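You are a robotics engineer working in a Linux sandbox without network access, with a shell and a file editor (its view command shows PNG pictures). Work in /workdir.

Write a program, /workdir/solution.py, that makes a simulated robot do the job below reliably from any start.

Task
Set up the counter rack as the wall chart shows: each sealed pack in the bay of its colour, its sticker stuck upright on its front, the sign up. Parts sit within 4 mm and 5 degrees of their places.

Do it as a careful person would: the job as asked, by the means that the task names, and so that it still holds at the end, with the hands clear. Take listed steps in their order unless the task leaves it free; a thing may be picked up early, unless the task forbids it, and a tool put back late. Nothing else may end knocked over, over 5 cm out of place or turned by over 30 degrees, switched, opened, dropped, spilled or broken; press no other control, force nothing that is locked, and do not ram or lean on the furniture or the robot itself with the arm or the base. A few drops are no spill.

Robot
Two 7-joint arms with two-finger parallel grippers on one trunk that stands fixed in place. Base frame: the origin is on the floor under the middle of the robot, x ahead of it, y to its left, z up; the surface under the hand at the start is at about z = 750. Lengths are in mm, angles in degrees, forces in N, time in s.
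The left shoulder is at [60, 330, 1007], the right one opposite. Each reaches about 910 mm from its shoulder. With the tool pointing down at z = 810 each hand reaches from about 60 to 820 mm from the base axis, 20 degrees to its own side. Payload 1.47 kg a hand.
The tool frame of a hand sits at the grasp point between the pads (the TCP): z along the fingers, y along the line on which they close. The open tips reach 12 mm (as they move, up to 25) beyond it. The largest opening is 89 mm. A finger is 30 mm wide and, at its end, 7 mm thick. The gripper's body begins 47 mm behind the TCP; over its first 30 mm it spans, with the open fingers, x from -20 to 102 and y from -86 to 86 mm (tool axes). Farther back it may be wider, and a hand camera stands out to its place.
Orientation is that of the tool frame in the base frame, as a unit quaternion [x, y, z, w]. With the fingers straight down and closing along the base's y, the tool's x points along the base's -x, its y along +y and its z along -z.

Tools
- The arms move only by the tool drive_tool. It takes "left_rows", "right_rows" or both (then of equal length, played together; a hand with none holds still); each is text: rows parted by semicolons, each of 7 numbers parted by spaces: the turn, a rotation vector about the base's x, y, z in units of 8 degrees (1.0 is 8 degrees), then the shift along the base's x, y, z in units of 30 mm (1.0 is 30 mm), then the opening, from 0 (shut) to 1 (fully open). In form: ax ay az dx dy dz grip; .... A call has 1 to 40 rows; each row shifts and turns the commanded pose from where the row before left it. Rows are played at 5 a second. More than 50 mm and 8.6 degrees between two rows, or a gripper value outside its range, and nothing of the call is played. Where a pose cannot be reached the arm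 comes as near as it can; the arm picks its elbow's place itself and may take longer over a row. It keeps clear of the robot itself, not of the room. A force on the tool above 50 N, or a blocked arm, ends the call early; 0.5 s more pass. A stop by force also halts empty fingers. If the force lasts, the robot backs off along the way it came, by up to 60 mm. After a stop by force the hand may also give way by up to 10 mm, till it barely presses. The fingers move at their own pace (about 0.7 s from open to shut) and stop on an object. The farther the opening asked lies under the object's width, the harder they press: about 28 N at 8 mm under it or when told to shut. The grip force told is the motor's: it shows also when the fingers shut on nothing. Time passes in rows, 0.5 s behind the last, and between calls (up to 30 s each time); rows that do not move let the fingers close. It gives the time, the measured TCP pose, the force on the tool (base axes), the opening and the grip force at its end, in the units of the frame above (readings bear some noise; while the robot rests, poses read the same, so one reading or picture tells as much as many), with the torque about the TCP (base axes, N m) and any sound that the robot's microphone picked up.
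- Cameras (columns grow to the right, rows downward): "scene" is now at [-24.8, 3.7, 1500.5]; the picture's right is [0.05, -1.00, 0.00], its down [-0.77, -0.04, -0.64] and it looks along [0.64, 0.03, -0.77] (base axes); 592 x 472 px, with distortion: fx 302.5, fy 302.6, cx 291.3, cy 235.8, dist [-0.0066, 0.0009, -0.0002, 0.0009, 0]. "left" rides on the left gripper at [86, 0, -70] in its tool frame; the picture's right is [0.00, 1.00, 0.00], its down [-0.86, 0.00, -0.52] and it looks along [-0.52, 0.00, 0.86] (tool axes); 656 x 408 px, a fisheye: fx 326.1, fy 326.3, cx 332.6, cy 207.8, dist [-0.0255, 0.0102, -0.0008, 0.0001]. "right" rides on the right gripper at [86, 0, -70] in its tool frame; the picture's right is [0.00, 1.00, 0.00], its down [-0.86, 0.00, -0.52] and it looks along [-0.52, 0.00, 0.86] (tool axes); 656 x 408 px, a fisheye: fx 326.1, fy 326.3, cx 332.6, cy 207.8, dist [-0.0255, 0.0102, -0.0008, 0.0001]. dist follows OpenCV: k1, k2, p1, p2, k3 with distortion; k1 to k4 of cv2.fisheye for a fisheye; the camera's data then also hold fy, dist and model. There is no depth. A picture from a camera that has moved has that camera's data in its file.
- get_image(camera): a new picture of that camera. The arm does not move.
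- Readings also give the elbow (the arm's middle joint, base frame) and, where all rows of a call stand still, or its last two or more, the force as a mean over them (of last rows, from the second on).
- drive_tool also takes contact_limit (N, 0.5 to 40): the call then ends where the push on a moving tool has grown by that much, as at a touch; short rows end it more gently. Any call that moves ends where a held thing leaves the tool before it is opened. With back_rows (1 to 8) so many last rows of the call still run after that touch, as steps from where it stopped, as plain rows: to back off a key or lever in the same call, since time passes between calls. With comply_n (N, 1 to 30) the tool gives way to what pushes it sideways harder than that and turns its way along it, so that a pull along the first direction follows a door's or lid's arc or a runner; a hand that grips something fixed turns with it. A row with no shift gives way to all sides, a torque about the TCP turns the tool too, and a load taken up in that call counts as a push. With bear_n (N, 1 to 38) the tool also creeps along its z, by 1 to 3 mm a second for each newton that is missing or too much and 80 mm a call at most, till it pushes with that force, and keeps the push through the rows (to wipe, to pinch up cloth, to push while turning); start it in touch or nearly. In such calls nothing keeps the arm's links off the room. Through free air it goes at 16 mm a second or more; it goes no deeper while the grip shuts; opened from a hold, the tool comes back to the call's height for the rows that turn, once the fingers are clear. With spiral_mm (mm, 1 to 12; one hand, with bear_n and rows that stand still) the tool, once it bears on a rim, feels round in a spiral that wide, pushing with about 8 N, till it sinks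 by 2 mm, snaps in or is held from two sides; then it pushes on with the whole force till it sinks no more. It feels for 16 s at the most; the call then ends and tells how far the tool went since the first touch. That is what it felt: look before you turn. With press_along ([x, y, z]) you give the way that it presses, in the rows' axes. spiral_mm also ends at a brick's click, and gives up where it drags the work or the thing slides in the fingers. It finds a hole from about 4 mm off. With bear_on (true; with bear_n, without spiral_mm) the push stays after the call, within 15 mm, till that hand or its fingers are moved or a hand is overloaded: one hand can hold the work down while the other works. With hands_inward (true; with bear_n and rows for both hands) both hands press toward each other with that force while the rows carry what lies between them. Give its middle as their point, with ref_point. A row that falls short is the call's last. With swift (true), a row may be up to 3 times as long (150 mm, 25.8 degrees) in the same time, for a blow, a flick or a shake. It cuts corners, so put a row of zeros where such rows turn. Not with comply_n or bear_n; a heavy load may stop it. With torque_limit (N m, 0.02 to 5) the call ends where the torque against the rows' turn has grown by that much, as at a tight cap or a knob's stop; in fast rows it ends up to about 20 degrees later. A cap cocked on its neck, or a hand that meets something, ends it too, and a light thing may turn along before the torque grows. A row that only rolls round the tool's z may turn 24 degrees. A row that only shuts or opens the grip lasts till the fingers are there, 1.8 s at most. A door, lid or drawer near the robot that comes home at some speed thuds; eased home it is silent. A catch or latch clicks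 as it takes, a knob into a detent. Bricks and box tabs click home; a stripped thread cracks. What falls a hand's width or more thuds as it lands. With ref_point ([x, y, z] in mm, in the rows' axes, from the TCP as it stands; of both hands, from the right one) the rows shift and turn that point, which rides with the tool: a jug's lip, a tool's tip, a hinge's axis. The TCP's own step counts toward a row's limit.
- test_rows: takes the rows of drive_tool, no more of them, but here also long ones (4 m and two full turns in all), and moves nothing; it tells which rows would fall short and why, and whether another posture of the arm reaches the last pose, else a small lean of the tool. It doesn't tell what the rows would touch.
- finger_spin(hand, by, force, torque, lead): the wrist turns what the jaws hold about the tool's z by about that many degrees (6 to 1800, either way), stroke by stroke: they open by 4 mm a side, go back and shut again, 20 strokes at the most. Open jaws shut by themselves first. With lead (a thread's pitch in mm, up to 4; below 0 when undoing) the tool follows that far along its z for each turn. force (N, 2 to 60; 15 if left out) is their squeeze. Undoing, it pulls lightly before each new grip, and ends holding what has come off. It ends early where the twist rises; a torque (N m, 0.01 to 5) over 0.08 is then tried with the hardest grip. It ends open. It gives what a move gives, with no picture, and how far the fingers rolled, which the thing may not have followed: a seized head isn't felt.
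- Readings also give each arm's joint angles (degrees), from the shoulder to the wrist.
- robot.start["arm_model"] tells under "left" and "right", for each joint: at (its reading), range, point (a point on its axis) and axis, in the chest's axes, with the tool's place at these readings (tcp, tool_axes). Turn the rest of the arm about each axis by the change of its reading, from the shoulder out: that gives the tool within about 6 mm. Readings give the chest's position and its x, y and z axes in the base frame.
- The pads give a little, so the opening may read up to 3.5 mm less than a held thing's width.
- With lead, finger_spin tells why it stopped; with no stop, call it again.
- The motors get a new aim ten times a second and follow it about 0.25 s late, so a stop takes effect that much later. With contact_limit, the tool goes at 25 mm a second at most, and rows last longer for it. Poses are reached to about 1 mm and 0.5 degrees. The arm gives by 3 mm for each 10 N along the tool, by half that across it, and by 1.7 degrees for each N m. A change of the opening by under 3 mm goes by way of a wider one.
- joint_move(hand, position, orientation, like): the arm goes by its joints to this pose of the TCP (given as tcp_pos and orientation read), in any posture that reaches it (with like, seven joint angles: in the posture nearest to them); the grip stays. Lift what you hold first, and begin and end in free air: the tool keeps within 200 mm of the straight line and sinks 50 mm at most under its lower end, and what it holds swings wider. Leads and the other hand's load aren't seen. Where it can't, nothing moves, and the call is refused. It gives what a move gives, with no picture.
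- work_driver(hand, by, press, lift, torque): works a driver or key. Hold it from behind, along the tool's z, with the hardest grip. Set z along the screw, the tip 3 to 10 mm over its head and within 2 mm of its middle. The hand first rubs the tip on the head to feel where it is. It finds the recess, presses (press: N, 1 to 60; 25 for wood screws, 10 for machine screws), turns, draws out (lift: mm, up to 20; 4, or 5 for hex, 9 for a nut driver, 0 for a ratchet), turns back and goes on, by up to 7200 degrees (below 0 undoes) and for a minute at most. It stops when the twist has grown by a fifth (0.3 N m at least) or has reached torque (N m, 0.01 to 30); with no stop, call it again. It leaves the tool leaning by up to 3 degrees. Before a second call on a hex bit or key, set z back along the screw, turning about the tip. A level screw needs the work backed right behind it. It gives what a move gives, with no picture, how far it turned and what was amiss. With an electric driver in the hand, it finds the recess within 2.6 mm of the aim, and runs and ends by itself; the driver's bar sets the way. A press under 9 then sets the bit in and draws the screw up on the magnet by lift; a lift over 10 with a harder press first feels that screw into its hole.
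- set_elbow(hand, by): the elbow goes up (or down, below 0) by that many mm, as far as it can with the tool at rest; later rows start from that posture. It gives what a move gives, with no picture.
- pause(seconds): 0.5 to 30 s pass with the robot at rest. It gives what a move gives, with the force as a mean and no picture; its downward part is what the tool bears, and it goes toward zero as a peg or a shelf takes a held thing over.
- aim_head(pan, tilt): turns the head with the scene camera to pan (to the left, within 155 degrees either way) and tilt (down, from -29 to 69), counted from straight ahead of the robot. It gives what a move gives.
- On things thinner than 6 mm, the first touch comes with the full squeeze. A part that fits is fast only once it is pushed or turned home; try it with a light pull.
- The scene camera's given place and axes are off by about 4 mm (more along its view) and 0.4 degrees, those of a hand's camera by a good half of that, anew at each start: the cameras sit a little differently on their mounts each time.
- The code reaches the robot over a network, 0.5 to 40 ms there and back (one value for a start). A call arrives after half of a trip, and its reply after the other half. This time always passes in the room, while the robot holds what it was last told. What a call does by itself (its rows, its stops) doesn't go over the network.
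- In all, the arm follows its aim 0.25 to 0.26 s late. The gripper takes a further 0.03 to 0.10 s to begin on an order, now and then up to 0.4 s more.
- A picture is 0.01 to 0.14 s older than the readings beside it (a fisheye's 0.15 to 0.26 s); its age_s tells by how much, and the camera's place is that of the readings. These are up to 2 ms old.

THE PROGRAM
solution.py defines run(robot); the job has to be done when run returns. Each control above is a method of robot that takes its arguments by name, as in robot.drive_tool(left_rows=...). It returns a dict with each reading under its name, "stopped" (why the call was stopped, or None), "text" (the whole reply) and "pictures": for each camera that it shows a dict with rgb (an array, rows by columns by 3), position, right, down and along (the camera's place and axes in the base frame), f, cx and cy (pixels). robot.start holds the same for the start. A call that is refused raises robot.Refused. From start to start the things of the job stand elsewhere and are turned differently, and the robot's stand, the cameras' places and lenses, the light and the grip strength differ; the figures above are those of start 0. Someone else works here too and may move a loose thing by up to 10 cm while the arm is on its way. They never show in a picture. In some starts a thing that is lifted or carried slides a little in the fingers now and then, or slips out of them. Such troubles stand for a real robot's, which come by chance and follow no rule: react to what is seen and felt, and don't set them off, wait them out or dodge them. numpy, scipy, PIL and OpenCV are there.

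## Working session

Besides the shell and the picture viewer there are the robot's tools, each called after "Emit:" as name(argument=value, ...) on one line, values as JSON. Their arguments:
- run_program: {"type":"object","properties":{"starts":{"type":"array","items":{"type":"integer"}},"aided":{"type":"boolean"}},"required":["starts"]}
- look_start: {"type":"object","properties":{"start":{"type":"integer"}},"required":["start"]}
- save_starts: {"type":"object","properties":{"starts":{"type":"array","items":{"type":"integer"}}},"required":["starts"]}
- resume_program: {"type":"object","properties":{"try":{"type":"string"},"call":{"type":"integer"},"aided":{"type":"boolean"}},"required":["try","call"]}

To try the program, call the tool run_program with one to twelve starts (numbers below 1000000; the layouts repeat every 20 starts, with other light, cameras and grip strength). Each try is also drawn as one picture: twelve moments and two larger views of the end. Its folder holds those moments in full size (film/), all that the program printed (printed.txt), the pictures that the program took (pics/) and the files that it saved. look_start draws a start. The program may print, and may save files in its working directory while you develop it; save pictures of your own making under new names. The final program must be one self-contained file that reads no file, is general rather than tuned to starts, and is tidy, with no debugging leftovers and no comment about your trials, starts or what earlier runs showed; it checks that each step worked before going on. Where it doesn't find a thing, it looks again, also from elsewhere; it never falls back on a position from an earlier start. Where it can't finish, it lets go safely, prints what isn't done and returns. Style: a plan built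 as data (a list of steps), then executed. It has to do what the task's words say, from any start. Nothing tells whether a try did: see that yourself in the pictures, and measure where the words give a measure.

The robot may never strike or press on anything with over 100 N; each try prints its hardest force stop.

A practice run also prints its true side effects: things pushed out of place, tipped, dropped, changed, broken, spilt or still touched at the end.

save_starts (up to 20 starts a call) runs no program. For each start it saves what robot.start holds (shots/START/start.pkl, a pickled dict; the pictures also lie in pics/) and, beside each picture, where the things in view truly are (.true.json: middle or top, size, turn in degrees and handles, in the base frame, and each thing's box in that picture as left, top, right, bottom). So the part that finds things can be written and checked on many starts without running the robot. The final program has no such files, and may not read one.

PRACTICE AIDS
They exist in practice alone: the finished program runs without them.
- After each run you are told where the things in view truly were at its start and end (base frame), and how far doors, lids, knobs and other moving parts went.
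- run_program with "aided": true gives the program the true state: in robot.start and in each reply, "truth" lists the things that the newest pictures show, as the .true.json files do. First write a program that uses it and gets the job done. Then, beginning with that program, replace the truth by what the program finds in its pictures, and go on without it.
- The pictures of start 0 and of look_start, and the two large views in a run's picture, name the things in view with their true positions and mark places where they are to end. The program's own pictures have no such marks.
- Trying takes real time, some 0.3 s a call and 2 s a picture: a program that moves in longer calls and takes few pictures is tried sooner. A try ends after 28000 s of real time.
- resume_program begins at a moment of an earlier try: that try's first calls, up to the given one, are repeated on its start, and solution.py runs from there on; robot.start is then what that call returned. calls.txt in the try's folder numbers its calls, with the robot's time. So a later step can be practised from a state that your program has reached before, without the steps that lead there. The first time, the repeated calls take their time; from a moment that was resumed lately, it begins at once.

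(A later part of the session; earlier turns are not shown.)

```bash
cd /workdir; ls; wc -l src/*.py devtail.py; cat src/a_base.py src/b_hand.py
```

```text
__pycache__
crop.py
dev.py
devtail.py
devtail_old.py
e1.py
e2.py
e3.py
ed.py
kin.py
lib.py
mk.sh
mont.py
pics
py
runs
shots
solution.py
src
start0
tmp
vis.py
x1.py
x10.py
x11.py
x12.py
x13.py
x14.py
x2.py
x3.py
x4.py
x5.py
x6.py
x7.py
x8.py
x9.py
x_common.py
xa.py
  264 src/a_base.py
  137 src/b_hand.py
  291 src/c_things.py
  157 src/d_control.py
  167 src/e_cell.py
  200 src/f_parts.py
  108 src/g_stickers.py
   55 src/z_run.py
   77 devtail.py
 1456 total
import copy
import itertools
from collections import namedtuple
from functools import cached_property

import cv2
import numpy as np
from scipy import ndimage
from scipy.spatial import ConvexHull
from scipy.spatial.transform import Rotation

# ---------------------------------------------------------------- geometry (mm, degrees)

X, Y, Z = np.eye(3)
TABLE = 750.0


def unit(v):
    v = np.asarray(v, float)
    return v / np.linalg.norm(v)


def turn(axis, degrees):
    return Rotation.from_rotvec(unit(axis) * np.radians(degrees)).as_matrix()


def rotvec(matrix):
    return Rotation.from_matrix(matrix).as_rotvec(degrees=True)


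def angle_between(a, b):
    return np.degrees(np.arccos(np.clip(unit(a) @ unit(b), -1, 1)))


def axes_from(z, y):
    """The right-handed axes with this z, and with a y as near to the given one as can be."""
    z = unit(z)
    y = unit(y - z * (np.asarray(y) @ z))
    return np.column_stack([np.cross(y, z), y, z])


class Pose:
    """A place and a set of axes. `a * b` chains two poses; `a(points)` carries points out of a's frame."""

    def __init__(self, p=(0, 0, 0), R=np.eye(3)):
        self.p, self.R = np.array(p, float), np.array(R, float)

    def __mul__(self, other):
        return Pose(self(other.p), self.R @ other.R)

    def __call__(self, points):
        return np.asarray(points, float) @ self.R.T + self.p

    def inverse(self):
        return Pose(-self.R.T @ self.p, self.R.T)

    def shifted(self, by):
        return Pose(self.p + by, self.R)

    def nudged(self, by):
        """Shifted by by[:3] and turned by the rotation vector by[3:], both in its own axes."""
        return self * Pose(by[:3], Rotation.from_rotvec(by[3:], degrees=True).as_matrix())

    def toward(self, other, share):
        """That share of the straight way to another pose."""
        spin = Rotation.from_rotvec(share * rotvec(other.R @ self.R.T), degrees=True)
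        return Pose(self.p + share * (other.p - self.p), spin.as_matrix() @ self.R)

    def gap(self, other):
        """Distance and angle to another pose."""
        return np.linalg.norm(self.p - other.p), np.linalg.norm(rotvec(self.R.T @ other.R))

    x = property(lambda self: self.R[:, 0])
    y = property(lambda self: self.R[:, 1])
    z = property(lambda self: self.R[:, 2])


def flat(x, y, z, yaw):
    return Pose((x, y, z), turn(Z, yaw))


def grid(xs, ys, zs):
    return np.stack(np.meshgrid(xs, ys, zs), -1).reshape(-1, 3).astype(float)


def between(poses, step, swing):
    """The poses on the straight ways from each of these to the next, at most `step` and `swing` apart."""
    way = []
    for start, end in zip(poses, poses[1:]):
        count = int(np.ceil(max(1, *np.divide(start.gap(end), (step, swing))) - 1e-6))
        way += [start.toward(end, k / count) for k in range(1, count + 1)]
    return way


def thinned(path, most):
    """At most so many of the poses, evenly spread, with the first and the last."""
    return [path[k] for k in np.linspace(0, len(path) - 1, min(most, len(path))).round().astype(int)]


# ---------------------------------------------------------------- cameras

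GREY = 128.0


def tint_of(rgb):
    """Brightness, red against green, and yellow against blue, on a log scale: a shadow changes only the first."""
    level = np.log((np.asarray(rgb, np.float32) + 10) / (GREY + 10))
    return np.stack([level.mean(-1), level[..., 0] - level[..., 1], level[..., :2].mean(-1) - level[..., 2]], -1)


class View:
    """A picture with its lens and its camera's pose (x right, y down, z along the view).

    Its colours are scaled so that the table's colour, as this camera shows it, becomes a neutral grey."""

    def __init__(self, picture, mount_error=Pose(), table_colour=GREY):
        u, _, vt = np.linalg.svd(np.column_stack([picture[k] for k in ("right", "down", "along")]))
        self.pose = Pose(picture["position"], u @ vt) * mount_error
        self.rgb = (picture["rgb"] * (GREY / np.asarray(table_colour))).astype(np.float32)
        self.focal = np.array([picture["f"], picture.get("fy", picture["f"])])
        self.centre = np.array([picture["cx"], picture["cy"]])
        self.dist = np.asarray(picture.get("dist", np.zeros(5)), float)
        self.fisheye = picture.get("model") == "fisheye"
        rows, columns = np.indices(self.rgb.shape[:2])
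        off_centre = np.hypot(columns - self.centre[0], rows - self.centre[1]) / self.focal[0]
        self.clear = (off_centre < (1.04 if self.fisheye else np.inf)).astype(np.uint8)

    @cached_property
    def tint(self):
        return tint_of(cv2.GaussianBlur(self.rgb, (0, 0), 1.0))

    def _bend(self, angle):
        return np.polyval([*self.dist[3::-1], 1], angle * angle)

    def project(self, points):
        q = (np.asarray(points, float) - self.pose.p) @ self.pose.R
        if self.fisheye:
            radius = np.hypot(q[..., 0], q[..., 1]) + 1e-9
            angle = np.arctan2(radius, q[..., 2])
            xy = q[..., :2] * (angle * self._bend(angle) / radius)[..., None]
        else:
            xy = q[..., :2] / np.maximum(q[..., 2:], 1e-3)
            r2 = np.minimum((xy * xy).sum(-1, keepdims=True), 4)
            xy = xy * (1 + r2 * (self.dist[0] + r2 * self.dist[1]))
        return self.centre + self.focal * xy

    def sample(self, image, pixels, mode=cv2.INTER_LINEAR):
        pixels = np.asarray(pixels, np.float32)
        shape = pixels.shape[:-1]
        sheet = pixels.reshape(-1, shape[-1], 2)
        return cv2.remap(image, sheet, None, mode).reshape(shape + image.shape[2:])

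    def sees(self, pixels):
        return self.sample(self.clear, pixels, cv2.INTER_NEAREST) > 0

    def without(self, solids):
        """This view with all that these solids cover blanked out."""
        view = copy.copy(self)
        view.clear = self.clear.copy()
        for solid in solids:
            points = solid.skin(10)
            ahead = points - self.pose.p
            points = points[ahead @ self.pose.z > 0.35 * np.linalg.norm(ahead, axis=1)]
            if len(points) > 2:
                outline = cv2.convexHull(np.round(self.project(points)).astype(np.int32))
                cv2.polylines(cv2.fillConvexPoly(view.clear, outline, 0), [outline], True, 0, 3)
        return view

    def table_colour(self):
        """The table is the bluest thing that covers much of the work area."""
        pixels = self.project(grid(np.arange(450, 760, 8), np.arange(-450, 260, 8), TABLE))
        colours = self.sample(self.rgb, pixels)[self.sees(pixels)]
        colours = colours[colours.min(1) > 0.5 * np.median(colours)]
        blueness = colours[:, 2] / colours[:, :2].mean(1)
        low, high = np.percentile(blueness, (45, 85))
        return np.median(colours[(blueness >= low) & (blueness <= high)], axis=0)


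# ---------------------------------------------------------------- fitting models to edges

class Edges:
    """Short straight pieces of a model's edges, each with the colour step expected across it."""

    def __init__(self, lines, piece=10.0):
        """lines: (start, end, direction to the outside, colour step from the outside to the inside)."""
        rows = []
        for start, end, outward, step in lines:
            start, end = np.asarray(start, float), np.asarray(end, float)
            count = max(1, round(np.linalg.norm(end - start) / piece))
            half = (end - start) / (2 * count)
            rows += [(start + (2 * i + 1) * half, half, unit(outward), unit(step)) for i in range(count)]
        self.middle, self.half, self.outward, self.step = (np.array(c) for c in zip(*rows))


def match_edges(view, pose, edges, reach, weakest):
    """Seeks each piece up to `reach` pixels to either side. Gives its pixel, its normal, and if it was seen and found."""
    along = np.linspace(-0.8, 0.8, 5)[:, None]
    pixels = view.project(pose(edges.middle[:, None] + edges.half[:, None] * along))
    normal = (pixels[:, -1] - pixels[:, 0]) @ [[0, 1], [-1, 0]]
    normal /= np.linalg.norm(normal, axis=1, keepdims=True) + 1e-9
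    outward = view.project(pose(edges.middle + edges.outward)) - pixels[:, 2]
    normal *= np.where((normal * outward).sum(1) < 0, -1, 1)[:, None]
    offsets = np.arange(-reach - 2, reach + 2.1, 0.5)
    strips = pixels[:, :, None] + normal[:, None, None] * offsets[:, None]
    profile = np.einsum("npoc,nc->no", view.sample(view.rgb, strips), edges.step) / len(along)
    slope = -2 * ndimage.gaussian_filter1d(profile, 1.6, axis=1, order=1, mode="nearest")
    clear = ndimage.minimum_filter1d(view.sees(strips).all(1), 9, axis=1)
    peak = (slope >= np.roll(slope, 1, 1)) & (slope >= np.roll(slope, -1, 1)) & clear & (abs(offsets) <= reach)
    score = np.where(peak, slope, 0) / (1 + (offsets / reach) ** 2)
    best = np.clip(score.argmax(1), 1, len(offsets) - 2)
    before, top, after = (slope[np.arange(len(best)), best + k] for k in (-1, 0, 1))
    shift = offsets[best] + 0.25 * np.clip((after - before) / (2 * top - before - after + 1e-9), -1, 1)
    found = (score.max(1) > 0) & (top > weakest)
    return pixels[:, 2] + normal * shift[:, None], normal, clear[:, len(offsets) // 2], found


def at_least_usual(shown):
    """How much each pose shows, for taking means: a pose gains nothing by showing more or less than the others."""
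    return np.maximum(shown, np.median(shown, axis=0))


def edge_support(view, poses, edges, depth):
    """For each pose, how well the colours `depth` mm to both sides of the edges show the expected steps, from -1 to 1."""
    points = np.stack([edges.middle - depth * edges.outward, edges.middle + depth * edges.outward])
    pixels = view.project(np.array([pose(points) for pose in poses]))
    colours = view.sample(view.rgb, pixels)
    steps = np.tanh(np.einsum("pnc,nc->pn", colours[:, 0] - colours[:, 1], edges.step) / 20)
    seen = view.sees(pixels).all(1)
    return (steps * seen).sum(1) / (at_least_usual(seen.sum(1)) + 1)


def fit_edges(views, edges_for, pose, freedom, reaches=(8, 5, 3, 2), weakest=2.5, roughness=0.0):
    """Moves `pose` till the model's edges lie on the pictures'.

    edges_for(view, pose) gives the edges that this view can show; freedom is how far the pose may be
    off along and about each of its own axes. Reaches and misses count in pixels or, where that is more,
    in the model's roughness (mm). Gives the pose and the share of seen pieces that agree."""
    freedom = np.asarray(freedom, float)
    free = np.flatnonzero(freedom)
    change = np.zeros(6)
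    for reach in reaches:
        now = pose.nudged(change)
        matches, seen = [], 0
        for view in views:
            edges = edges_for(view, now)
            grain = max(1, roughness * view.focal[0] / np.median(np.linalg.norm(now(edges.middle) - view.pose.p, axis=1)))
            pixel, normal, visible, found = match_edges(view, now, edges, round(reach * grain), weakest)
            matches.append((view, edges.middle[found], pixel[found], normal[found] / grain))
            seen += (visible | found).sum()

        def misses(by):
            moved = pose.nudged(by)
            return np.concatenate([((v.project(moved(m)) - px) * n).sum(1) for v, m, px, n in matches])

        if len(misses(change)) < 4:
            return now, 0.0
        slopes = np.column_stack([(misses(change + 0.1 * np.eye(6)[k]) - misses(change)) / 0.1 for k in free])
        for width in (reach, reach / 2, reach / 4, reach / 4):
            miss = misses(change)
            weighted = slopes.T / (1 + (miss / width) ** 2)
            prior = 1 / freedom[free] ** 2
            change[free] -= np.linalg.solve(weighted @ slopes + np.diag(prior), weighted @ miss + prior * change[free])
    return pose.nudged(change), (abs(misses(change)) < 1.2).sum() / max(seen, 8)


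# ---------------------------------------------------------------- solids and the room between them

class Box:
    def __init__(self, pose, low, high):
        self.pose = pose * Pose(np.add(low, high) / 2)
        self.half = np.abs(np.subtract(high, low)) / 2

    def carried(self, pose):
        return Box(pose * self.pose, -self.half, self.half)

    def distance(self, points):
        """How far points lie outside (above 0) or inside (below 0)."""
        beyond = np.abs((points - self.pose.p) @ self.pose.R) - self.half
        return np.linalg.norm(np.maximum(beyond, 0), axis=-1) + np.minimum(beyond.max(-1), 0)

    def skin(self, spacing):
        """Points all over its faces."""
        steps = [np.linspace(-h, h, int(np.ceil(2 * h / spacing)) + 1) for h in self.half]
        points = grid(*steps)
        return self.pose(points[(np.abs(points) > self.half - 1e-6).any(1)])

    def outline(self, eye, step):
        """The lines of its outline as seen from the eye, for `Edges`."""
        eye, axes, lines = self.pose.inverse()(eye), np.eye(3), []
        for along in range(3):
            for first, second in ((1, 1), (1, -1), (-1, 1), (-1, -1)):
                normals = first * axes[along - 1], second * axes[along - 2]
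                facing = [eye @ normal > self.half @ abs(normal) for normal in normals]
                if facing[0] != facing[1]:
                    middle, reach = self.half * sum(normals), (self.half[along] - 2) * axes[along]
                    lines.append((self.pose(middle - reach), self.pose(middle + reach), self.pose.R @ sum(normals), step))
        return lines


class Drum:
    """An upright cylinder that stands on the origin of its pose."""

    def __init__(self, pose, radius, height):
        self.pose, self.radius, self.height = pose, radius, height

    def carried(self, pose):
        return Drum(pose * self.pose, self.radius, self.height)

    def distance(self, points):
        points = points - self.pose.p
        beyond = np.stack([np.hypot(points[:, 0], points[:, 1]) - self.radius, points[:, 2] - self.height], -1)
        return np.linalg.norm(np.maximum(beyond, 0), axis=-1) + np.minimum(beyond.max(-1), 0)

    def skin(self, spacing):
        return self.pose(np.vstack([ring(self.radius, z, int(7 * self.radius / spacing)) for z in (0, self.height)]))


def ring(radius, z, count):
    angles = np.linspace(0, 2 * np.pi, count, endpoint=False)
    return np.column_stack([radius * np.cos(angles), radius * np.sin(angles), np.full(count, z)])


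def rod(start, end, width, depth):
    """A box from start to end; its width lies as near to x as can be."""
    length = np.linalg.norm(np.subtract(end, start))
    return Box(Pose(start, axes_from(np.subtract(end, start), X)), (-depth / 2, -width / 2, 0), (depth / 2, width / 2, length))


def room(points, solids):
    """The least distance from the points to the solids."""
    return min((solid.distance(points).min() for solid in solids), default=np.inf)


# ---------------------------------------------------------------- the hand's shape

MOUNT = Pose((85.5, 0, -70), axes_from((-0.5167, 0, 0.8562), (-0.8562, 0, -0.5167)))
FULL_OPENING = 89.0
DARKER = (-1, -1, -1)


def tip_reach(opening):
    """How far the fingertips stand beyond the TCP; they swing on links of 55 mm."""
    return np.sqrt(55 ** 2 - (35.5 - (FULL_OPENING - opening) / 2) ** 2) - 30


def finger_solids(opening):
    y, z = opening / 2, tip_reach(opening)
    return [Box(Pose(), (-15, side * y, z - back), (15, side * (y + thick), z - short))
            for side in (1, -1) for short, back, thick in ((0, 11, 7), (11, 42, 12))]


def body_solids(opening):
    """All of the hand but the fingers: knuckles, palm, camera and wrist."""
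    y, z = opening / 2, tip_reach(opening)
    wide, back = np.interp(opening, (0, 64, 89), (55, 74, 82)), np.interp(opening, (0, 64, 89), (42, 56, 67))
    knuckles = [rod((0, side * (y + 10), z - 40), (0, side * wide, 3 - back), 18, 17) for side in (1, -1)]
    return knuckles + [Box(Pose(), (-9, -wide, -back - 10), (9, wide, -back)), Box(Pose(), (-24, -49, -150), (32, 49, -47)),
                       Box(Pose(), (-55, -20, -120), (-24, 20, -80)), Box(MOUNT, (-13, -13, -22), (13, 13, 6)),
                       rod((32, 0, -122), (80, 0, -88), 12, 12), Box(Pose(), (-42, -45, -260), (42, 45, -150))]


def hand_solids(opening):
    return finger_solids(opening) + body_solids(opening)


def skin_of(solids, spacing=12):
    return np.vstack([solid.skin(spacing) for solid in solids])


def leaning_grasp(tip, toward, lean, width):
    """The tool with its fingertips at `tip`, leaning from the vertical toward a direction, its camera on the upper side."""
    z = turn(np.cross(Z, toward), lean) @ -Z
    return Pose(tip - tip_reach(width) * z, axes_from(z, np.cross(Z, toward)))


def viewpoint(target, along, distance):
    """The tool's pose from which its camera looks along a direction at the target, from under the fingers."""
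    along = unit(along)
    return Pose(target - distance * along, axes_from(along, Z)) * MOUNT.inverse()


def finger_edges(opening):
    y, z = opening / 2, tip_reach(opening)
    lines = []
    for side in (np.array([1, 1, 1]), np.array([1, -1, 1])):
        lines += [(side * (-15, y + 0.15, z - 24), side * (-15, y + 0.15, z - 4), -side * Y, DARKER),
                  (side * (-11, y + 1, z), side * (11, y + 1, z), -side * Y, DARKER),
                  (side * (15, y + 3, z - 2.3), side * (15, y + 6, z - 2.3), Z, DARKER),
                  (side * (15, y + 7.1, z - 14), side * (15, y + 7.1, z - 3), side * Y, DARKER),
                  (side * (15, y + 8, z - 36), side * (15, y + 8, z - 21), side * Y, DARKER)]
    return Edges(lines, 3.5)


def mount_error_from(picture, opening):
    """Where the camera truly sits against its given place, judged by the fingers' outline; and how well that fits."""
    view = View(picture)
    view.pose, view.rgb = Pose(), 30 * np.log(view.rgb + 25)
    edges = finger_edges(opening)
    tool, quality = fit_edges([view], lambda *_: edges, MOUNT.inverse(), (5, 5, 5, 0, 0, 0), (14, 10, 5, 3, 2))
    return MOUNT.inverse() * tool.inverse(), quality
```

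```bash
cd /workdir; cat src/c_things.py
```

```text
# ---------------------------------------------------------------- finding things by their colours

TABLE_TOP, WOOD, NAVY = (120, 120, 120), (98, 71, 40), (38, 49, 52)
LINER, WHITE = (141, 137, 97), (158, 155, 133)
BRIGHTER = (1, 1, 1)


def colour_step(outside, inside):
    """The step between two colours, less the part of it that a shadow on the outside would make as well."""
    return np.subtract(inside, outside) * 0.15 + inside - unit(outside) * (unit(outside) @ inside)


class Pattern:
    """Groups of points on and around a thing, each group with the colour expected there. The first is the thing's own."""

    def __init__(self, *groups):
        self.points = np.vstack([points for points, _ in groups])
        index = np.concatenate([[k] * len(points) for k, (points, _) in enumerate(groups)])
        self.tint = tint_of([colour for _, colour in groups])[index]
        self.spread = (0.35, 0.06, 0.11) + np.abs(self.tint) * (0, 0.12, 0.15)
        self.shares = np.eye(len(groups))[index] / np.bincount(index)

    def likeness(self, views, points):
        """From 0 to 1, for each set of its points in the base frame. What no view shows counts as poor."""
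        alike, shown = 0.05, 0.15
        for view in views:
            pixels = view.project(points)
            seen = view.sees(pixels)
            miss = view.sample(view.tint, pixels) - self.tint
            weight = seen * self.shares.sum(1) + 1e-9
            miss[..., 0] -= np.clip(np.average(miss[..., 0], -1, weight), -0.8, 0.5)[..., None]
            alike = alike + (np.exp(-0.5 * ((miss / self.spread) ** 2).sum(-1)) * seen) @ self.shares
            shown = shown + seen @ self.shares
        return np.exp(np.log(alike / shown).mean(-1))

    def stands_out(self, view, points):
        """For each set of its points, how much more of the thing's own colour shows on the thing than around it."""
        pixels = view.project(points)
        seen = view.sees(pixels)
        miss = (view.sample(view.tint, pixels) - self.tint[0]) / self.spread[0] * (0.4, 0.8, 0.6)
        alike = (np.exp(-0.5 * (miss ** 2).sum(-1)) * seen) @ self.shares / (at_least_usual(seen @ self.shares) + 0.05)
        return alike[:, 0] - alike[:, 1:].mean(1)

    def rate(self, views, places, height):
        """The likeness at each place (x, y, yaw) on the table."""
        scores = []
        for batch in np.array_split(places, len(places) // 4000 + 1):
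            xy = (batch[:, :1] + 1j * batch[:, 1:2]) + np.exp(1j * np.radians(batch[:, 2:])) * (self.points @ (1, 1j, 0))
            scores.append(self.likeness(views, np.stack(np.broadcast_arrays(xy.real, xy.imag, height + self.points[:, 2]), -1)))
        return np.concatenate(scores)

    def search(self, views, area, height, spacing, yaws):
        """The likeliest poses within the area (low x, low y, high x, high y), best first, each with its likeness."""
        key = self.points[0]
        spots = grid(np.arange(area[0], area[2], spacing), np.arange(area[1], area[3], spacing), height + key[2])
        miss = np.full(len(spots), np.inf)
        for view in views:
            pixels = view.project(spots[:, None])
            off = np.linalg.norm((view.sample(view.tint, pixels)[:, 0] - self.tint[0]) / self.spread[0] * (0.6, 1, 1), axis=1)
            miss = np.where(view.sees(pixels)[:, 0], np.minimum(miss, off), miss)
        spots = spots[np.argsort(miss)[:min(1200, max(1, (miss < 1.8).sum()))]]
        places = np.vstack([(spots - turn(Z, yaw) @ key) * (1, 1, 0) + (0, 0, yaw) for yaw in yaws])
        scores, found = self.rate(views, places, height), []
        for _ in range(8):
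            place = places[scores.argmax()]
            scores[np.linalg.norm(places[:, :2] - place[:2], axis=1) < 6 * spacing] = 0
            for size in (4, 4, 2, 2, 1, 1):
                around = place + size * grid(*[(0, -1, 1)] * 3) * (1, 1, 0.7)
                rated = self.rate(views, around, height)
                place = around[rated.argmax()]
            found.append((rated.max(), flat(*place[:2], height, place[2])))
        return sorted(found, key=lambda item: -item[0])


def border(x, y, z, count):
    """Points around a rectangle; x and y are its two bounds each."""
    return np.vstack([grid(np.linspace(*x, count[0] + 2)[1:-1], y, z), grid(x, np.linspace(*y, count[1] + 2)[1:-1], z)])


def rectangle(frame, x, y, step):
    """The lines around a rectangle in the xy plane of the frame, for `Edges`."""
    lines = [((x[0] + 2, y[k], 0), (x[1] - 2, y[k], 0), side * Y) for k, side in enumerate((-1, 1))]
    lines += [((x[k], y[0] + 2, 0), (x[k], y[1] - 2, 0), side * X) for k, side in enumerate((-1, 1))]
    return [(frame(start), frame(end), frame.R @ outward, step) for start, end, outward in lines]


def circle(centre, radius, count, step):
    """The lines around a level circle, for `Edges`."""
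    return [(centre + point - np.cross(point, Z) * 3 / count, centre + point + np.cross(point, Z) * 3 / count, point, step)
            for point in ring(radius, 0, count)]


# ---------------------------------------------------------------- the things of the job

WORK_AREA = (270, -640, 860, 640)
DOWN = axes_from(-Z, Y)

# A flavour's colour in print, its biscuits' colour, and the colour step into the top of a biscuit.
Flavour = namedtuple("Flavour", "name ink filling hue")
FLAVOURS = (Flavour("tart", (70, 43, 25), (58, 51, 42), (-1, -0.4, 1.1)), Flavour("pillow", (146, 118, 32), (96, 83, 53), (1, 0.5, -1.4)),
            Flavour("berry", (147, 76, 81), (114, 69, 71), (1, -1.3, 0.3)), Flavour("matcha", (60, 92, 36), (88, 116, 55), (-0.5, 1.3, -0.8)))


class Thing:
    """Something that stands or lies on the table. Subclasses give its shape, colour pattern and edges."""
    height, spacing, yaws = 0.0, 5, range(0, 360, 10)
    least_likeness, least_fit, piece, roughness, weakest = 0.42, 0.5, 10.0, 0.6, 2.5
    draggable = None  # the fingertips' pose on it while it is dragged
    play = None  # along and about which of its axes it can be seen to slide in the fingers
    pose, place = None, None  # in the base frame, and in the rack's once it sits there

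    def solids(self):
        return [solid.carried(self.pose) for solid in self.shape] if self.pose else []

    def edges(self, view, pose):
        return Edges(self.lines(pose.inverse()(view.pose.p)), self.piece)

    def fit(self, views, pose, freedom=(8, 8, 0, 0, 0, 5), **options):
        """The pose near the given one that suits the edges in the views, and how well it does."""
        return fit_edges(views, self.edges, pose, freedom, weakest=self.weakest, roughness=self.roughness, **options)

    def shown(self, views):
        """The share of it that the best of the views would show."""
        return max(view.sees(view.project(self.pose(self.pattern.points))).mean() for view in views)

    def looks_right(self, views, pose):
        return self.pattern.likeness(views, pose(self.pattern.points)[None])[0] > self.least_likeness

    def sightings(self, views, area):
        """The poses within the area where the views show such a thing, the likeliest first."""
        for likeness, pose in self.pattern.search(views, area, TABLE + self.height, self.spacing, self.yaws):
            if likeness > self.least_likeness:
                pose, fit = self.confirm(views, pose)
                if fit > self.least_fit:
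                    yield pose

    def confirm(self, views, pose):
        return self.fit(views, pose)


class Rack(Thing):
    """x runs along it to the right, y to its back. The backrest's frame has y up the slope and z out of it."""
    name, spacing, yaws, piece = "rack", 10, range(-150, -29, 6), 12.0
    backrest = Pose((0, 21.2, 91.3), turn(X, 60))
    fascia = Pose((0, -55.6, 22), turn(X, 90))
    bay_middles = (-120, -40, 40, 120)
    shape = [Box(Pose(), (-164, -59, 0), (164, 59, 12)), Box(backrest, (-164, -89, -5), (164, 0, 0)),
             Box(backrest, (-164, -89, 0), (164, -61, 35)), Box(Pose(), (-164, -56, 0), (164, -50, 31))]
    pattern = Pattern((backrest(grid((0, -80, 80, -156, 156), (-10, -30, -50), 0)), WOOD),
                      (grid(np.linspace(-156, 156, 12), -47, 38), WOOD),
                      (np.vstack([backrest(grid((-174, 174), (-10, -30, -50), 0)), grid((-150, -90, -30, 30, 90, 150), -72, 0)]), TABLE_TOP))

    def __init__(self):
        self.bays = {}

    def read_bays(self, views):
        """Which flavour each bay's colour stands for."""
        misses = np.zeros((4, 4))
        for bay, middle in enumerate(self.bay_middles):
            points = (self.pose * self.backrest)(grid(middle + np.array([-12, 0, 12]), (-42, -30, -18), 0))
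            for index, flavour in enumerate(FLAVOURS):
                misses[index, bay] = -Pattern((points, flavour.ink)).likeness(views, points[None])[0]
        if len(set(misses.argmin(1))) == 4:
            self.bays = {flavour: self.bay_middles[bay] for flavour, bay in zip(FLAVOURS, misses.argmin(1))}

    def lines(self, eye):
        wood = colour_step(TABLE_TOP, WOOD)
        lines = [line for line in Box(self.backrest, (-163.4, -50, -4.5), (163.4, 0, 0)).outline(eye, wood)
                 if line[2] @ self.backrest.y > -0.1 and line[2][0] * eye[0] < 170]
        lines.append(((-160, -59.3, 3.4), (160, -59.3, 3.4), -Y - Z, wood) if eye[1] < -60 else ((-160, -59, 12), (160, -59, 12), -Y, wood))
        for flavour, middle in self.bays.items():
            step = colour_step(WOOD, flavour.ink) if flavour.name != "tart" else (-1, -1, -0.5)
            lines += rectangle(self.backrest, (middle - 22, middle + 22), (-54.5, -4.5), step)
            if eye[1] < -54.5 - 0.3 * eye[2]:
                lines += rectangle(self.fascia, (middle - 30, middle + 30), (-8.4, 8.4), step)
        return lines

    def seat(self, flavour):
        """The place of a pack that sits in its bay."""
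        return self.backrest * Pose((self.bays[flavour], -27.8, 13))


class Pack(Thing):
    """y runs to its sealed end, z out of its front."""
    height, yaws, least_fit, roughness, weakest = 13.0, range(0, 360, 12), 0.4, 0.9, 1.2
    shape = [Box(Pose(), (-28, -57, -13), (28, 34, 13)), Box(Pose(), (-28, 34, -6), (28, 57, 6))]
    draggable, play, seal = Pose((0, -15, 13), DOWN), (0, 1, 1, 1, 0, 0), 45.5

    def __init__(self, flavour):
        self.flavour, self.name = flavour, f"{flavour.name} pack"
        if flavour.name == "tart":
            biscuits, filling = [(4.9, 4.1, 12.2), (-4.9, -34.5, 12.2)], ring(10, 0, 12)
            self.tops = [line for centre in biscuits for line in circle(centre, 15.2, 24, flavour.hue)]
        elif flavour.name == "pillow":
            biscuits, filling = grid((-17, 0, 17), np.arange(-46, 19, 16), 8), ring(3, 0, 2)
            self.tops = [line for centre in biscuits for line in rectangle(Pose(centre), (-7, 7), (-6.8, 6.8), flavour.hue)]
        else:
            biscuits, filling = grid((-13, 13), (-39.6, -13.6, 12.4), 9.2), ring(7, 0, 4)
            self.tops = [line for centre in biscuits for line in circle(centre, 11.5, 12, flavour.hue)]
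        self.pattern = Pattern((np.vstack([centre + filling for centre in biscuits]), flavour.filling),
                               (border((-34, 34), (-62, 33), 0, (4, 6)), TABLE_TOP))

    def lines(self, eye):
        return self.tops

    def seal_contrast(self, views, pose):
        """How much more yellow than the film on both sides of it the seal's line is; a little where that isn't seen."""
        contrasts = [0.007]
        for view in views:
            pixels = view.project(pose(grid(np.linspace(-22, 22, 12), self.seal + np.arange(-8, 9), 1)).reshape(17, 12, 3))
            level, seen = view.sample(view.tint, pixels)[..., 2], view.sees(pixels).all(0)
            if seen.sum() > 5:
                ridge = level[4:-4] - np.maximum(level[:-8], level[8:])
                contrasts += [np.clip(ridge[:, seen], -0.03, 0.1).mean(1).max()] * 3
        return np.mean(contrasts)

    def confirm(self, views, pose):
        both = [self.fit(views, at) for at in (pose, pose * flat(0, -29, 0, 180))]
        return max(both, key=lambda found: self.seal_contrast(views, found[0]))


class Post(Thing):
    """x runs along it."""
    name, height, yaws, play = "post", 7.0, range(0, 180, 4), (0, 0, 1, 0, 1, 0)
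    shape, draggable = [Box(Pose(), (-85, -7, -7), (85, 7, 7))], Pose(7 * Z, axes_from(-Z, X))
    pattern = Pattern((grid((0, *np.linspace(-78, 78, 14)), 0, 4), WOOD), (grid(np.linspace(-70, 70, 8), (-19, 19), 0), TABLE_TOP),
                      (grid((-95, 95), (-3, 3), 0), TABLE_TOP))

    def lines(self, eye):
        step = colour_step(TABLE_TOP, WOOD)
        sides = [line for line in Box(Pose(), (-80, -7, -7), (80, 7, 7)).outline(eye, step) if not line[2][0]]
        facing, ends = Z if abs(eye[2]) > abs(eye[1]) else Y, []
        for side in (1, -1):
            corners = [side * x * X + depth * facing for x, half in ((85, 4.5), (80.5, 7)) for depth in (half, -half)]
            corner = max(corners, key=lambda point: side * (point - eye)[0] / abs((point - eye) @ facing))
            ends += [(corner - 4 * np.cross(X, facing), corner + 4 * np.cross(X, facing), side * X, step)] * 4
        return sides + ends


class Sign(Thing):
    """x runs along it, z up."""
    name, height, spacing, yaws, play = "sign", 26.0, 7, range(0, 180, 4), (1, 0, 1, 0, 1, 0)
    shape = [Box(Pose(), (-131.5, -11.5, -26), (131.5, 11.5, 26))]
    pattern = Pattern((grid((0, *np.linspace(-124, 124, 14)), (0, -7, 7), 26), NAVY), (border((-150, 150), (-40, 40), 0, (8, 2)), TABLE_TOP))

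    def lines(self, eye):
        return self.shape[0].outline(eye, (-1, -0.6, -0.5))


class Stand(Thing):
    """Its origin lies under the middle of the row of stickers, which lie in the xy plane of the liner's frame."""
    name, spacing, yaws = "sticker stand", 6, range(-170, -9, 5)
    liner = Pose(55 * Z, turn(X, 60))
    shape = [Box(liner, (-102, -46, -6), (102, 6, 0)), Box(Pose(), (-102, -29, 0), (102, 29, 12))]
    pattern = Pattern((liner(grid((0, *np.linspace(-94, 94, 12)), (-30, -38), 0)), LINER), (liner(grid((-98, -50, 0, 50, 98), (-15, 0), 0)), LINER),
                      (liner(grid((-112, 112), (-35, -20, -5), 0)), TABLE_TOP))

    def lines(self, eye):
        bottom, top, *sides = rectangle(self.liner, (-101.5, 101.5), (-44, 6), colour_step(TABLE_TOP, LINER))
        return [(*bottom[:3], BRIGHTER)] + sides * 2


class Sticker(Thing):
    """x runs to the right of its print, y up, z out of its face."""
    shape, piece = [Box(Pose(), (-20, -22, -1), (20, 22, 1))], 8.0

    def __init__(self, flavour):
        self.flavour, self.name, self.on_liner = flavour, f"{flavour.name} sticker", True
        self.pattern = Pattern((grid(np.linspace(-16, 16, 5), (0, 3), 0), flavour.ink), (grid(np.linspace(-14, 14, 5), (-7, -16.5), 0), WHITE))

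    def lines(self, eye):
        lines = rectangle(Pose(), (-17.6, 17.6), (-18.6, -4.8), np.subtract(WHITE, self.flavour.ink))
        if self.on_liner:
            lines += rectangle(Pose(), (-20, 20), (-22, 22), np.subtract(self.flavour.ink, LINER))
        return lines

    def seek(self, views, poses):
        """The likeliest of the poses, and its likeness."""
        scores = self.pattern.likeness(views, np.array([pose(self.pattern.points) for pose in poses]))
        return poses[scores.argmax()], scores.max()


class Bowl(Thing):
    name, spacing, yaws, least_likeness = "bowl", 10, (0,), 0.5
    shape = [Drum(Pose(), 76, 68)]
    pattern = Pattern((np.vstack([(0, 0, 68), ring(40, 68, 8), ring(68, 68, 20)]), WHITE), (ring(90, 68, 20), TABLE_TOP))

    def lines(self, eye):
        return circle(68 * Z, 75, 36, np.subtract(WHITE, TABLE_TOP))
```

```bash
cd /workdir; cat src/d_control.py src/e_cell.py
```

```text
# ---------------------------------------------------------------- moving the arms

class Trouble(Exception):
    """A step can't go on as planned."""


class Kinematics:
    def __init__(self, start, side):
        model = start["arm_model"][side]
        chest = Pose(start["chest position"], np.transpose(start["chest axes"]))
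        self.home, self.limits = np.array(model["at"]), np.array(model["range"])
        self.points = chest(model["point"])
        self.axes = np.array([unit(chest.R @ axis) for axis in model["axis"]])
        self.tool = chest * Pose(model["tcp"], np.transpose(model["tool_axes"]))

    def forward(self, joints):
        """The tool's pose, a point on each joint's axis, and the axes."""
        turns = Rotation.from_rotvec(self.axes * (joints - self.home)[:, None], degrees=True).as_matrix()
        R, p, points, axes = np.eye(3), np.zeros(3), [], []
        for step, point, axis in zip(turns, self.points, self.axes):
            points.append(R @ point + p)
            axes.append(R @ axis)
            R, p = R @ step, points[-1] - R @ step @ point
        return Pose(p, R) * self.tool, np.array(points), np.array(axes)

    def inverse(self, goal, joints):
        """The joint angles near the given ones that reach the goal, or None. A shift of 300 mm counts as a radian."""
        for _ in range(25):
            tool, points, axes = self.forward(joints)
            miss = np.r_[(goal.p - tool.p) / 300, np.radians(rotvec(goal.R @ tool.R.T))]
            if np.linalg.norm(miss) < 0.004:
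                return joints
            jacobian = np.vstack([np.cross(axes, tool.p - points).T / 300, axes.T])
            step = np.degrees(jacobian.T @ np.linalg.solve(jacobian @ jacobian.T + 1e-3 * np.eye(6), miss))
            joints = np.clip(joints + step * min(1, 30 / abs(step).max()), self.limits[:, 0] + 2, self.limits[:, 1] - 2)
        return None

    def strain(self, joints):
        """Grows near the joints' limits, with a stretched arm or wrist, and with a low elbow or wrist."""
        play = np.minimum(joints - self.limits[:, 0], self.limits[:, 1] - joints)
        elbow, wrist = self.forward(joints)[1][3:5, 2] - TABLE
        lacks = np.r_[20 - play, 0.7 * (60 - joints[3]), 0.7 * (20 - abs(joints[5])), (350 - elbow) / 5, (190 - wrist) / 2]
        return np.sum(np.maximum(0, lacks) ** 2) / 10 + abs(joints[2]) / 15

    def follow(self, path, joints):
        """The greatest strain on the way along the path from these joint angles."""
        worst = 0
        for goal in path:
            joints = self.inverse(goal, joints)
            if joints is None:
                return np.inf
            worst = max(worst, self.strain(joints))
        return worst

    def posture(self, path):
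        """The easiest joint angles for path[0] from which the rest of the path can be followed, and the strain."""
        to_goal = path[0].p - self.points[0]
        bearing = np.degrees(np.arctan2(to_goal[1], to_goal[0])) * np.sign(self.axes[0][2])
        best = None, np.inf
        for swivel in (0, 50, -50):
            for roll in (-110, 0, 110):
                joints = self.inverse(path[0], np.array([bearing + swivel, -10, -0.8 * swivel, 110, 0, 70, roll]))
                if joints is not None and self.strain(joints) < best[1] - 1:
                    strain = self.follow(path, joints)
                    best = (joints, strain) if strain < best[1] else best
        return best


class Hand:
    def __init__(self, robot, side, readings):
        self.robot, self.side, self.readings = robot, side, readings
        self.outward = Y if side == "left" else -Y
        self.arm = Kinematics(robot.start, side)
        self.aim, self.opening = self.pose, FULL_OPENING
        self.mount_error, self.table_colour = None, GREY
        self.load, self.hold = None, None

    def _read(self, name):
        return np.array(self.readings[f"{self.side}_{name}"], float)

    pose = property(lambda self: Pose(self._read("tcp_pos"), Rotation.from_quat(self._read("orientation")).as_matrix()))
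    joints = property(lambda self: self._read("joint angles"))
    width = property(lambda self: float(self._read("grip_width")))

    def solids(self):
        return [solid.carried(self.pose) for solid in hand_solids(self.width)]

    def _note(self, reply, goal, slack):
        self.readings.update(reply)
        if self.load:
            self.load.pose = self.pose * self.hold
        distance, angle = self.pose.gap(goal)
        on_course = not reply["stopped"] and distance < slack and angle < slack / 2
        self.aim = goal if on_course else self.pose
        return on_course

    def _rows(self, poses):
        """The rows that lead from the pose last commanded through these poses."""
        rows = [(*rotvec(end.R @ start.R.T) / 8, *(end.p - start.p) / 30, self.opening / FULL_OPENING)
                for start, end in zip([self.aim, *poses], poses)]
        return {f"{self.side}_rows": ";".join(" ".join(f"{value:.5f}" for value in row) for row in rows)}

    def reaches(self, path):
        return "fall short" not in self.robot.test_rows(**self._rows(thinned(path, 40)))["text"]

    def drive(self, *goals, step=25.0, rest=1, **options):
        """Goes straight from goal to goal, `step` mm a row at most. Tells whether it arrived."""
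        poses = between([self.aim, *goals], step, min(8.2, step / 1.5)) + [(self.aim, *goals)[-1]] * rest
        for first in range(0, len(poses), 40):
            batch = poses[first:first + 40]
            if not self._note(self.robot.drive_tool(**self._rows(batch), **options), batch[-1], 6 + step / 5):
                return False
        return True

    def move(self, *goals, **options):
        if not self.drive(*goals, **options):
            raise Trouble(f"the {self.side} hand didn't arrive ({self.readings['stopped'] or 'out of reach'})")

    def feel(self, *goals, step=5.0):
        """Goes slowly and stops at a touch. Tells whether it arrived."""
        return self.drive(*goals, step=step, contact_limit=5)

    def press(self, direction, *goals, **options):
        """Bears lightly along the direction, while standing or on the way through the goals."""
        self.drive(*goals, step=4, rest=1 if goals else 10, bear_n=3, press_along=direction.tolist(), **options)
        self.aim = self.pose

    def grip(self, opening):
        if opening != self.opening:
            self.opening = opening
            self.drive(rest=3)

    def swing(self, goal, joints):
        """Goes by its joints, through free air."""
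        try:
            reply = self.robot.joint_move(hand=self.side, position=goal.p.tolist(), like=joints.tolist(),
                                          orientation=Rotation.from_matrix(goal.R).as_quat().tolist())
        except self.robot.Refused as refusal:
            raise Trouble(f"the {self.side} arm can't go there ({refusal})")
        if not self._note(reply, goal, 8):
            raise Trouble(f"the {self.side} hand didn't arrive ({reply['stopped']})")

    def aloft(self, pose, height, joints):
        """The pose at that height at least, drawn in toward the shoulder as far as the arm needs it."""
        pose = pose.shifted(max(0, height - pose.p[2]) * Z)
        inward = unit((self.arm.points[0] - pose.p) * (1, 1, 0))
        for by in range(0, 200, 20):
            reaching = self.arm.inverse(pose.shifted(by * inward), joints)
            if reaching is not None and reaching[3] > 45:
                return pose.shifted(by * inward), reaching
        return pose, joints

    def picture(self):
        self.readings.update(self.robot.pause(seconds=0.5))
        return self.robot.get_image(camera=self.side)["pictures"][self.side]


# ---------------------------------------------------------------- the work cell: what is where, and how to get about

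TABLE_SOLID = Box(Pose(), (0, -1500, 0), (1500, 1500, TABLE))
SURVEY_SPOTS = {"right": [(440, -300, 1070)], "left": [(440, 30, 1070), (440, 320, 1070)]}
SURVEY_SHIFTS = [(0, 0, 0), (70, 70, -20), (30, -70, 0)]


class Cell:
    def __init__(self, robot):
        readings = dict(robot.start)
        self.hands = {side: Hand(robot, side, readings) for side in ("right", "left")}
        self.rack, self.sign, self.stand, self.bowl, self.posts = Rack(), Sign(), Stand(), Bowl(), [Post(), Post()]
        self.packs = {flavour: Pack(flavour) for flavour in FLAVOURS}
        self.stickers = {flavour: Sticker(flavour) for flavour in FLAVOURS}
        self.things = [self.rack, self.sign, self.stand, self.bowl, *self.packs.values(), *self.posts]
        self.footprints, self.surveys = np.empty((0, 2)), 0

    def other(self, hand):
        return self.hands["left" if hand.side == "right" else "right"]

    def obstacles(self, *but):
        return [solid for thing in self.things if thing not in but for solid in thing.solids()]

    def is_on_table(self, point):
        """Whether the point lies well within the ground on which things have been seen."""
        return (ConvexHull(self.footprints).equations @ (*point[:2], 1)).max() < -20

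    # seeing

    def look(self, hand):
        picture = hand.picture()
        hands = [solid.carried(hand.pose) for solid in hand_solids(hand.width)[:8]] + self.other(hand).solids()
        if hand.mount_error is None:
            error, quality = mount_error_from(picture, hand.width)
            hand.mount_error = error if quality > 0.6 else Pose()
            hand.table_colour = View(picture).without(hands).table_colour()
        return View(picture, hand.mount_error, hand.table_colour).without(hands)

    def unblocked(self, views, thing):
        """The views without whatever stands in front of the thing."""
        if thing is self.rack:
            return [view.without(self.obstacles(thing)) for view in views]
        points = thing.pose(0.7 * skin_of(thing.shape, 30))
        sights = [np.linspace(points, view.pose.p, 50).reshape(-1, 3) for view in views]
        return [view.without([solid for solid in self.obstacles(thing) if room(sight, [solid]) < -1])
                for view, sight in zip(views, sights)]

    def put(self, thing, pose):
        """Notes a thing's pose. What sits in the rack goes with the rack."""
        thing.pose = pose
        for part in [*self.things, *self.stickers.values()]:
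            if part.place:
                part.pose = self.rack.pose * part.place

    def find(self, thing, views, area):
        """Seeks the thing within the area, clear of all others."""
        others = self.obstacles(thing, *[part for part in self.things if part.place])
        for pose in thing.sightings(views, area):
            if room(pose(skin_of(thing.shape)), others) > -5:
                self.put(thing, pose)
                return True
        return False

    def track(self, thing, views):
        """Finds a thing again: where it was, or where someone has moved it."""
        views = self.unblocked(views, thing)
        pose, fit = thing.confirm(views, thing.pose)
        if fit > thing.least_fit and thing.looks_right(views, pose):
            self.put(thing, pose)
            return True
        return self.find(thing, views, np.r_[thing.pose.p[:2] - 130, thing.pose.p[:2] + 130])

    def track_neighbours(self, thing, views):
        for other in self.things:
            if other not in (thing, self.rack) and other.pose and not other.place:
                clear = self.unblocked(views, other)
                if other.shown(clear) > 0.8 and not other.looks_right(clear, other.pose):
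                    self.track(other, views)

    def survey(self):
        """Looks over the whole table, from other spots each time."""
        views, shift = [], SURVEY_SHIFTS[self.surveys % len(SURVEY_SHIFTS)]
        self.surveys += 1
        for side, hand in self.hands.items():
            for spot in SURVEY_SPOTS[side]:
                self.go(hand, Pose(np.add(spot, shift), DOWN), opening=FULL_OPENING)
                views.append(self.look(hand))
            self.park(hand)
        self.find_all(views)

    def find_all(self, views):
        loose = [thing for thing in self.things[1:] if not thing.place]
        for thing in loose:
            thing.pose = None
        if not (self.rack.pose and self.track(self.rack, views) or self.find(self.rack, views, WORK_AREA)):
            raise Trouble("the rack isn't to be seen")
        if not self.rack.bays:
            self.rack.read_bays(views)
            self.track(self.rack, views)
        for thing in loose:
            self.find(thing, [view.without(self.obstacles()) for view in views], WORK_AREA)
        self.footprints = np.vstack([self.footprints, skin_of(self.obstacles(self.bowl), 100)[:, :2]])

    def refit(self, thing, views, grasp_point):
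        """Finds a held thing that may have slid or turned between the pads. Gives its pose and how well that fits."""
        views, pivot = self.unblocked(views, thing), Pose(thing.pose.inverse()(grasp_point))
        edges = [thing.edges(view, thing.pose) for view in views]

        def merit(poses):
            points = np.array([pose(thing.pattern.points) for pose in poses])
            support = sum(edge_support(view, poses, lines, 1.6) + thing.pattern.stands_out(view, points) for view, lines in zip(views, edges))
            return support - 0.002 * np.array([np.hypot(*pose.gap(thing.pose)) for pose in poses])

        slides = np.array(list(itertools.product(*[range(-21 * free, 21 * free + 1, 3) for free in thing.play])))
        poses = [(thing.pose * pivot).nudged(slide) * pivot.inverse() for slide in slides]
        merits, guesses = merit(poses), [thing.pose]
        for _ in range(4):
            guesses.append(poses[merits.argmax()])
            merits[np.linalg.norm(slides - slides[merits.argmax()], axis=1) < 8] = -np.inf
        freedom = np.where(thing.play, 15, (0.7, 1, 1, 0.5, 0.5, 0.5))
        poses, fits = zip(*[thing.fit(views, guess, freedom, reaches=(5, 4, 3, 2, 2, 2)) for guess in guesses])
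        best = np.argmax(merit(poses) + fits)
        return poses[best], fits[best]

    # getting about

    def clearance(self, hand, skin, poses, *but):
        return room(np.vstack([pose(skin) for pose in poses]), self.obstacles(hand.load, *but))

    def go(self, hand, *path, opening):
        """Takes the empty hand to path[0], in a posture from which it can follow the rest of the path."""
        goal, (joints, strain) = path[0], hand.arm.posture(path)
        if joints is None:
            raise Trouble(f"the {hand.side} arm can't reach that far")
        skin, straight = skin_of(hand_solids(max(opening, hand.width)), 20), between([hand.aim, goal], 30, 15)
        room_at_ends = self.clearance(hand, skin, [hand.aim, goal])
        hand.opening = opening
        if (self.clearance(hand, skin, straight) >= min(30, room_at_ends - 1)
                and hand.arm.follow([*straight, *path], hand.joints) < strain + 20 and hand.reaches([*straight, *path])):
            return hand.move(goal, step=35)
        height = max([TABLE + 150, *skin_of([TABLE_SOLID, *self.obstacles()], 3000)[:, 2]]) + 125
        if hand.aim.p[2] < height - 5:
            hand.move(hand.aloft(hand.aim, height, hand.joints)[0], step=35)
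        hand.swing(*hand.aloft(goal, height, joints))
        if hand.aim.gap(goal)[0] > 1:
            hand.move(goal, step=35)

    def park(self, hand):
        spot = Pose((330, 0, 1080) + 560 * hand.outward, DOWN)
        if hand.pose.gap(spot)[0] > 20:
            self.go(hand, spot, opening=hand.opening)

    def route(self, skin, start, end, winding, *but):
        """A way from above start to above end that passes over everything; `winding` adds whole turns about the vertical."""
        corners = [start.toward(end, k / 4) for k in range(5)]
        corners = [Pose(pose.p, turn(Z, 90 * k * winding) @ pose.R) for k, pose in enumerate(corners)]
        poses, obstacles, heights = [start] + between(corners, 16, 8), [TABLE_SOLID, *self.obstacles(*but)], []
        for pose in poses:
            points, lift = pose(skin), 0
            while (lack := 20 - room(points + lift * Z, obstacles)) > 0:
                lift += lack + 4
            heights.append(pose.p[2] + lift)
        heights = ndimage.maximum_filter1d(heights, 5)
        heights = np.minimum(np.maximum.accumulate(heights), np.maximum.accumulate(heights[::-1])[::-1])
        return [pose.shifted((height - pose.p[2]) * Z) for pose, height in zip(poses, heights)]
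```

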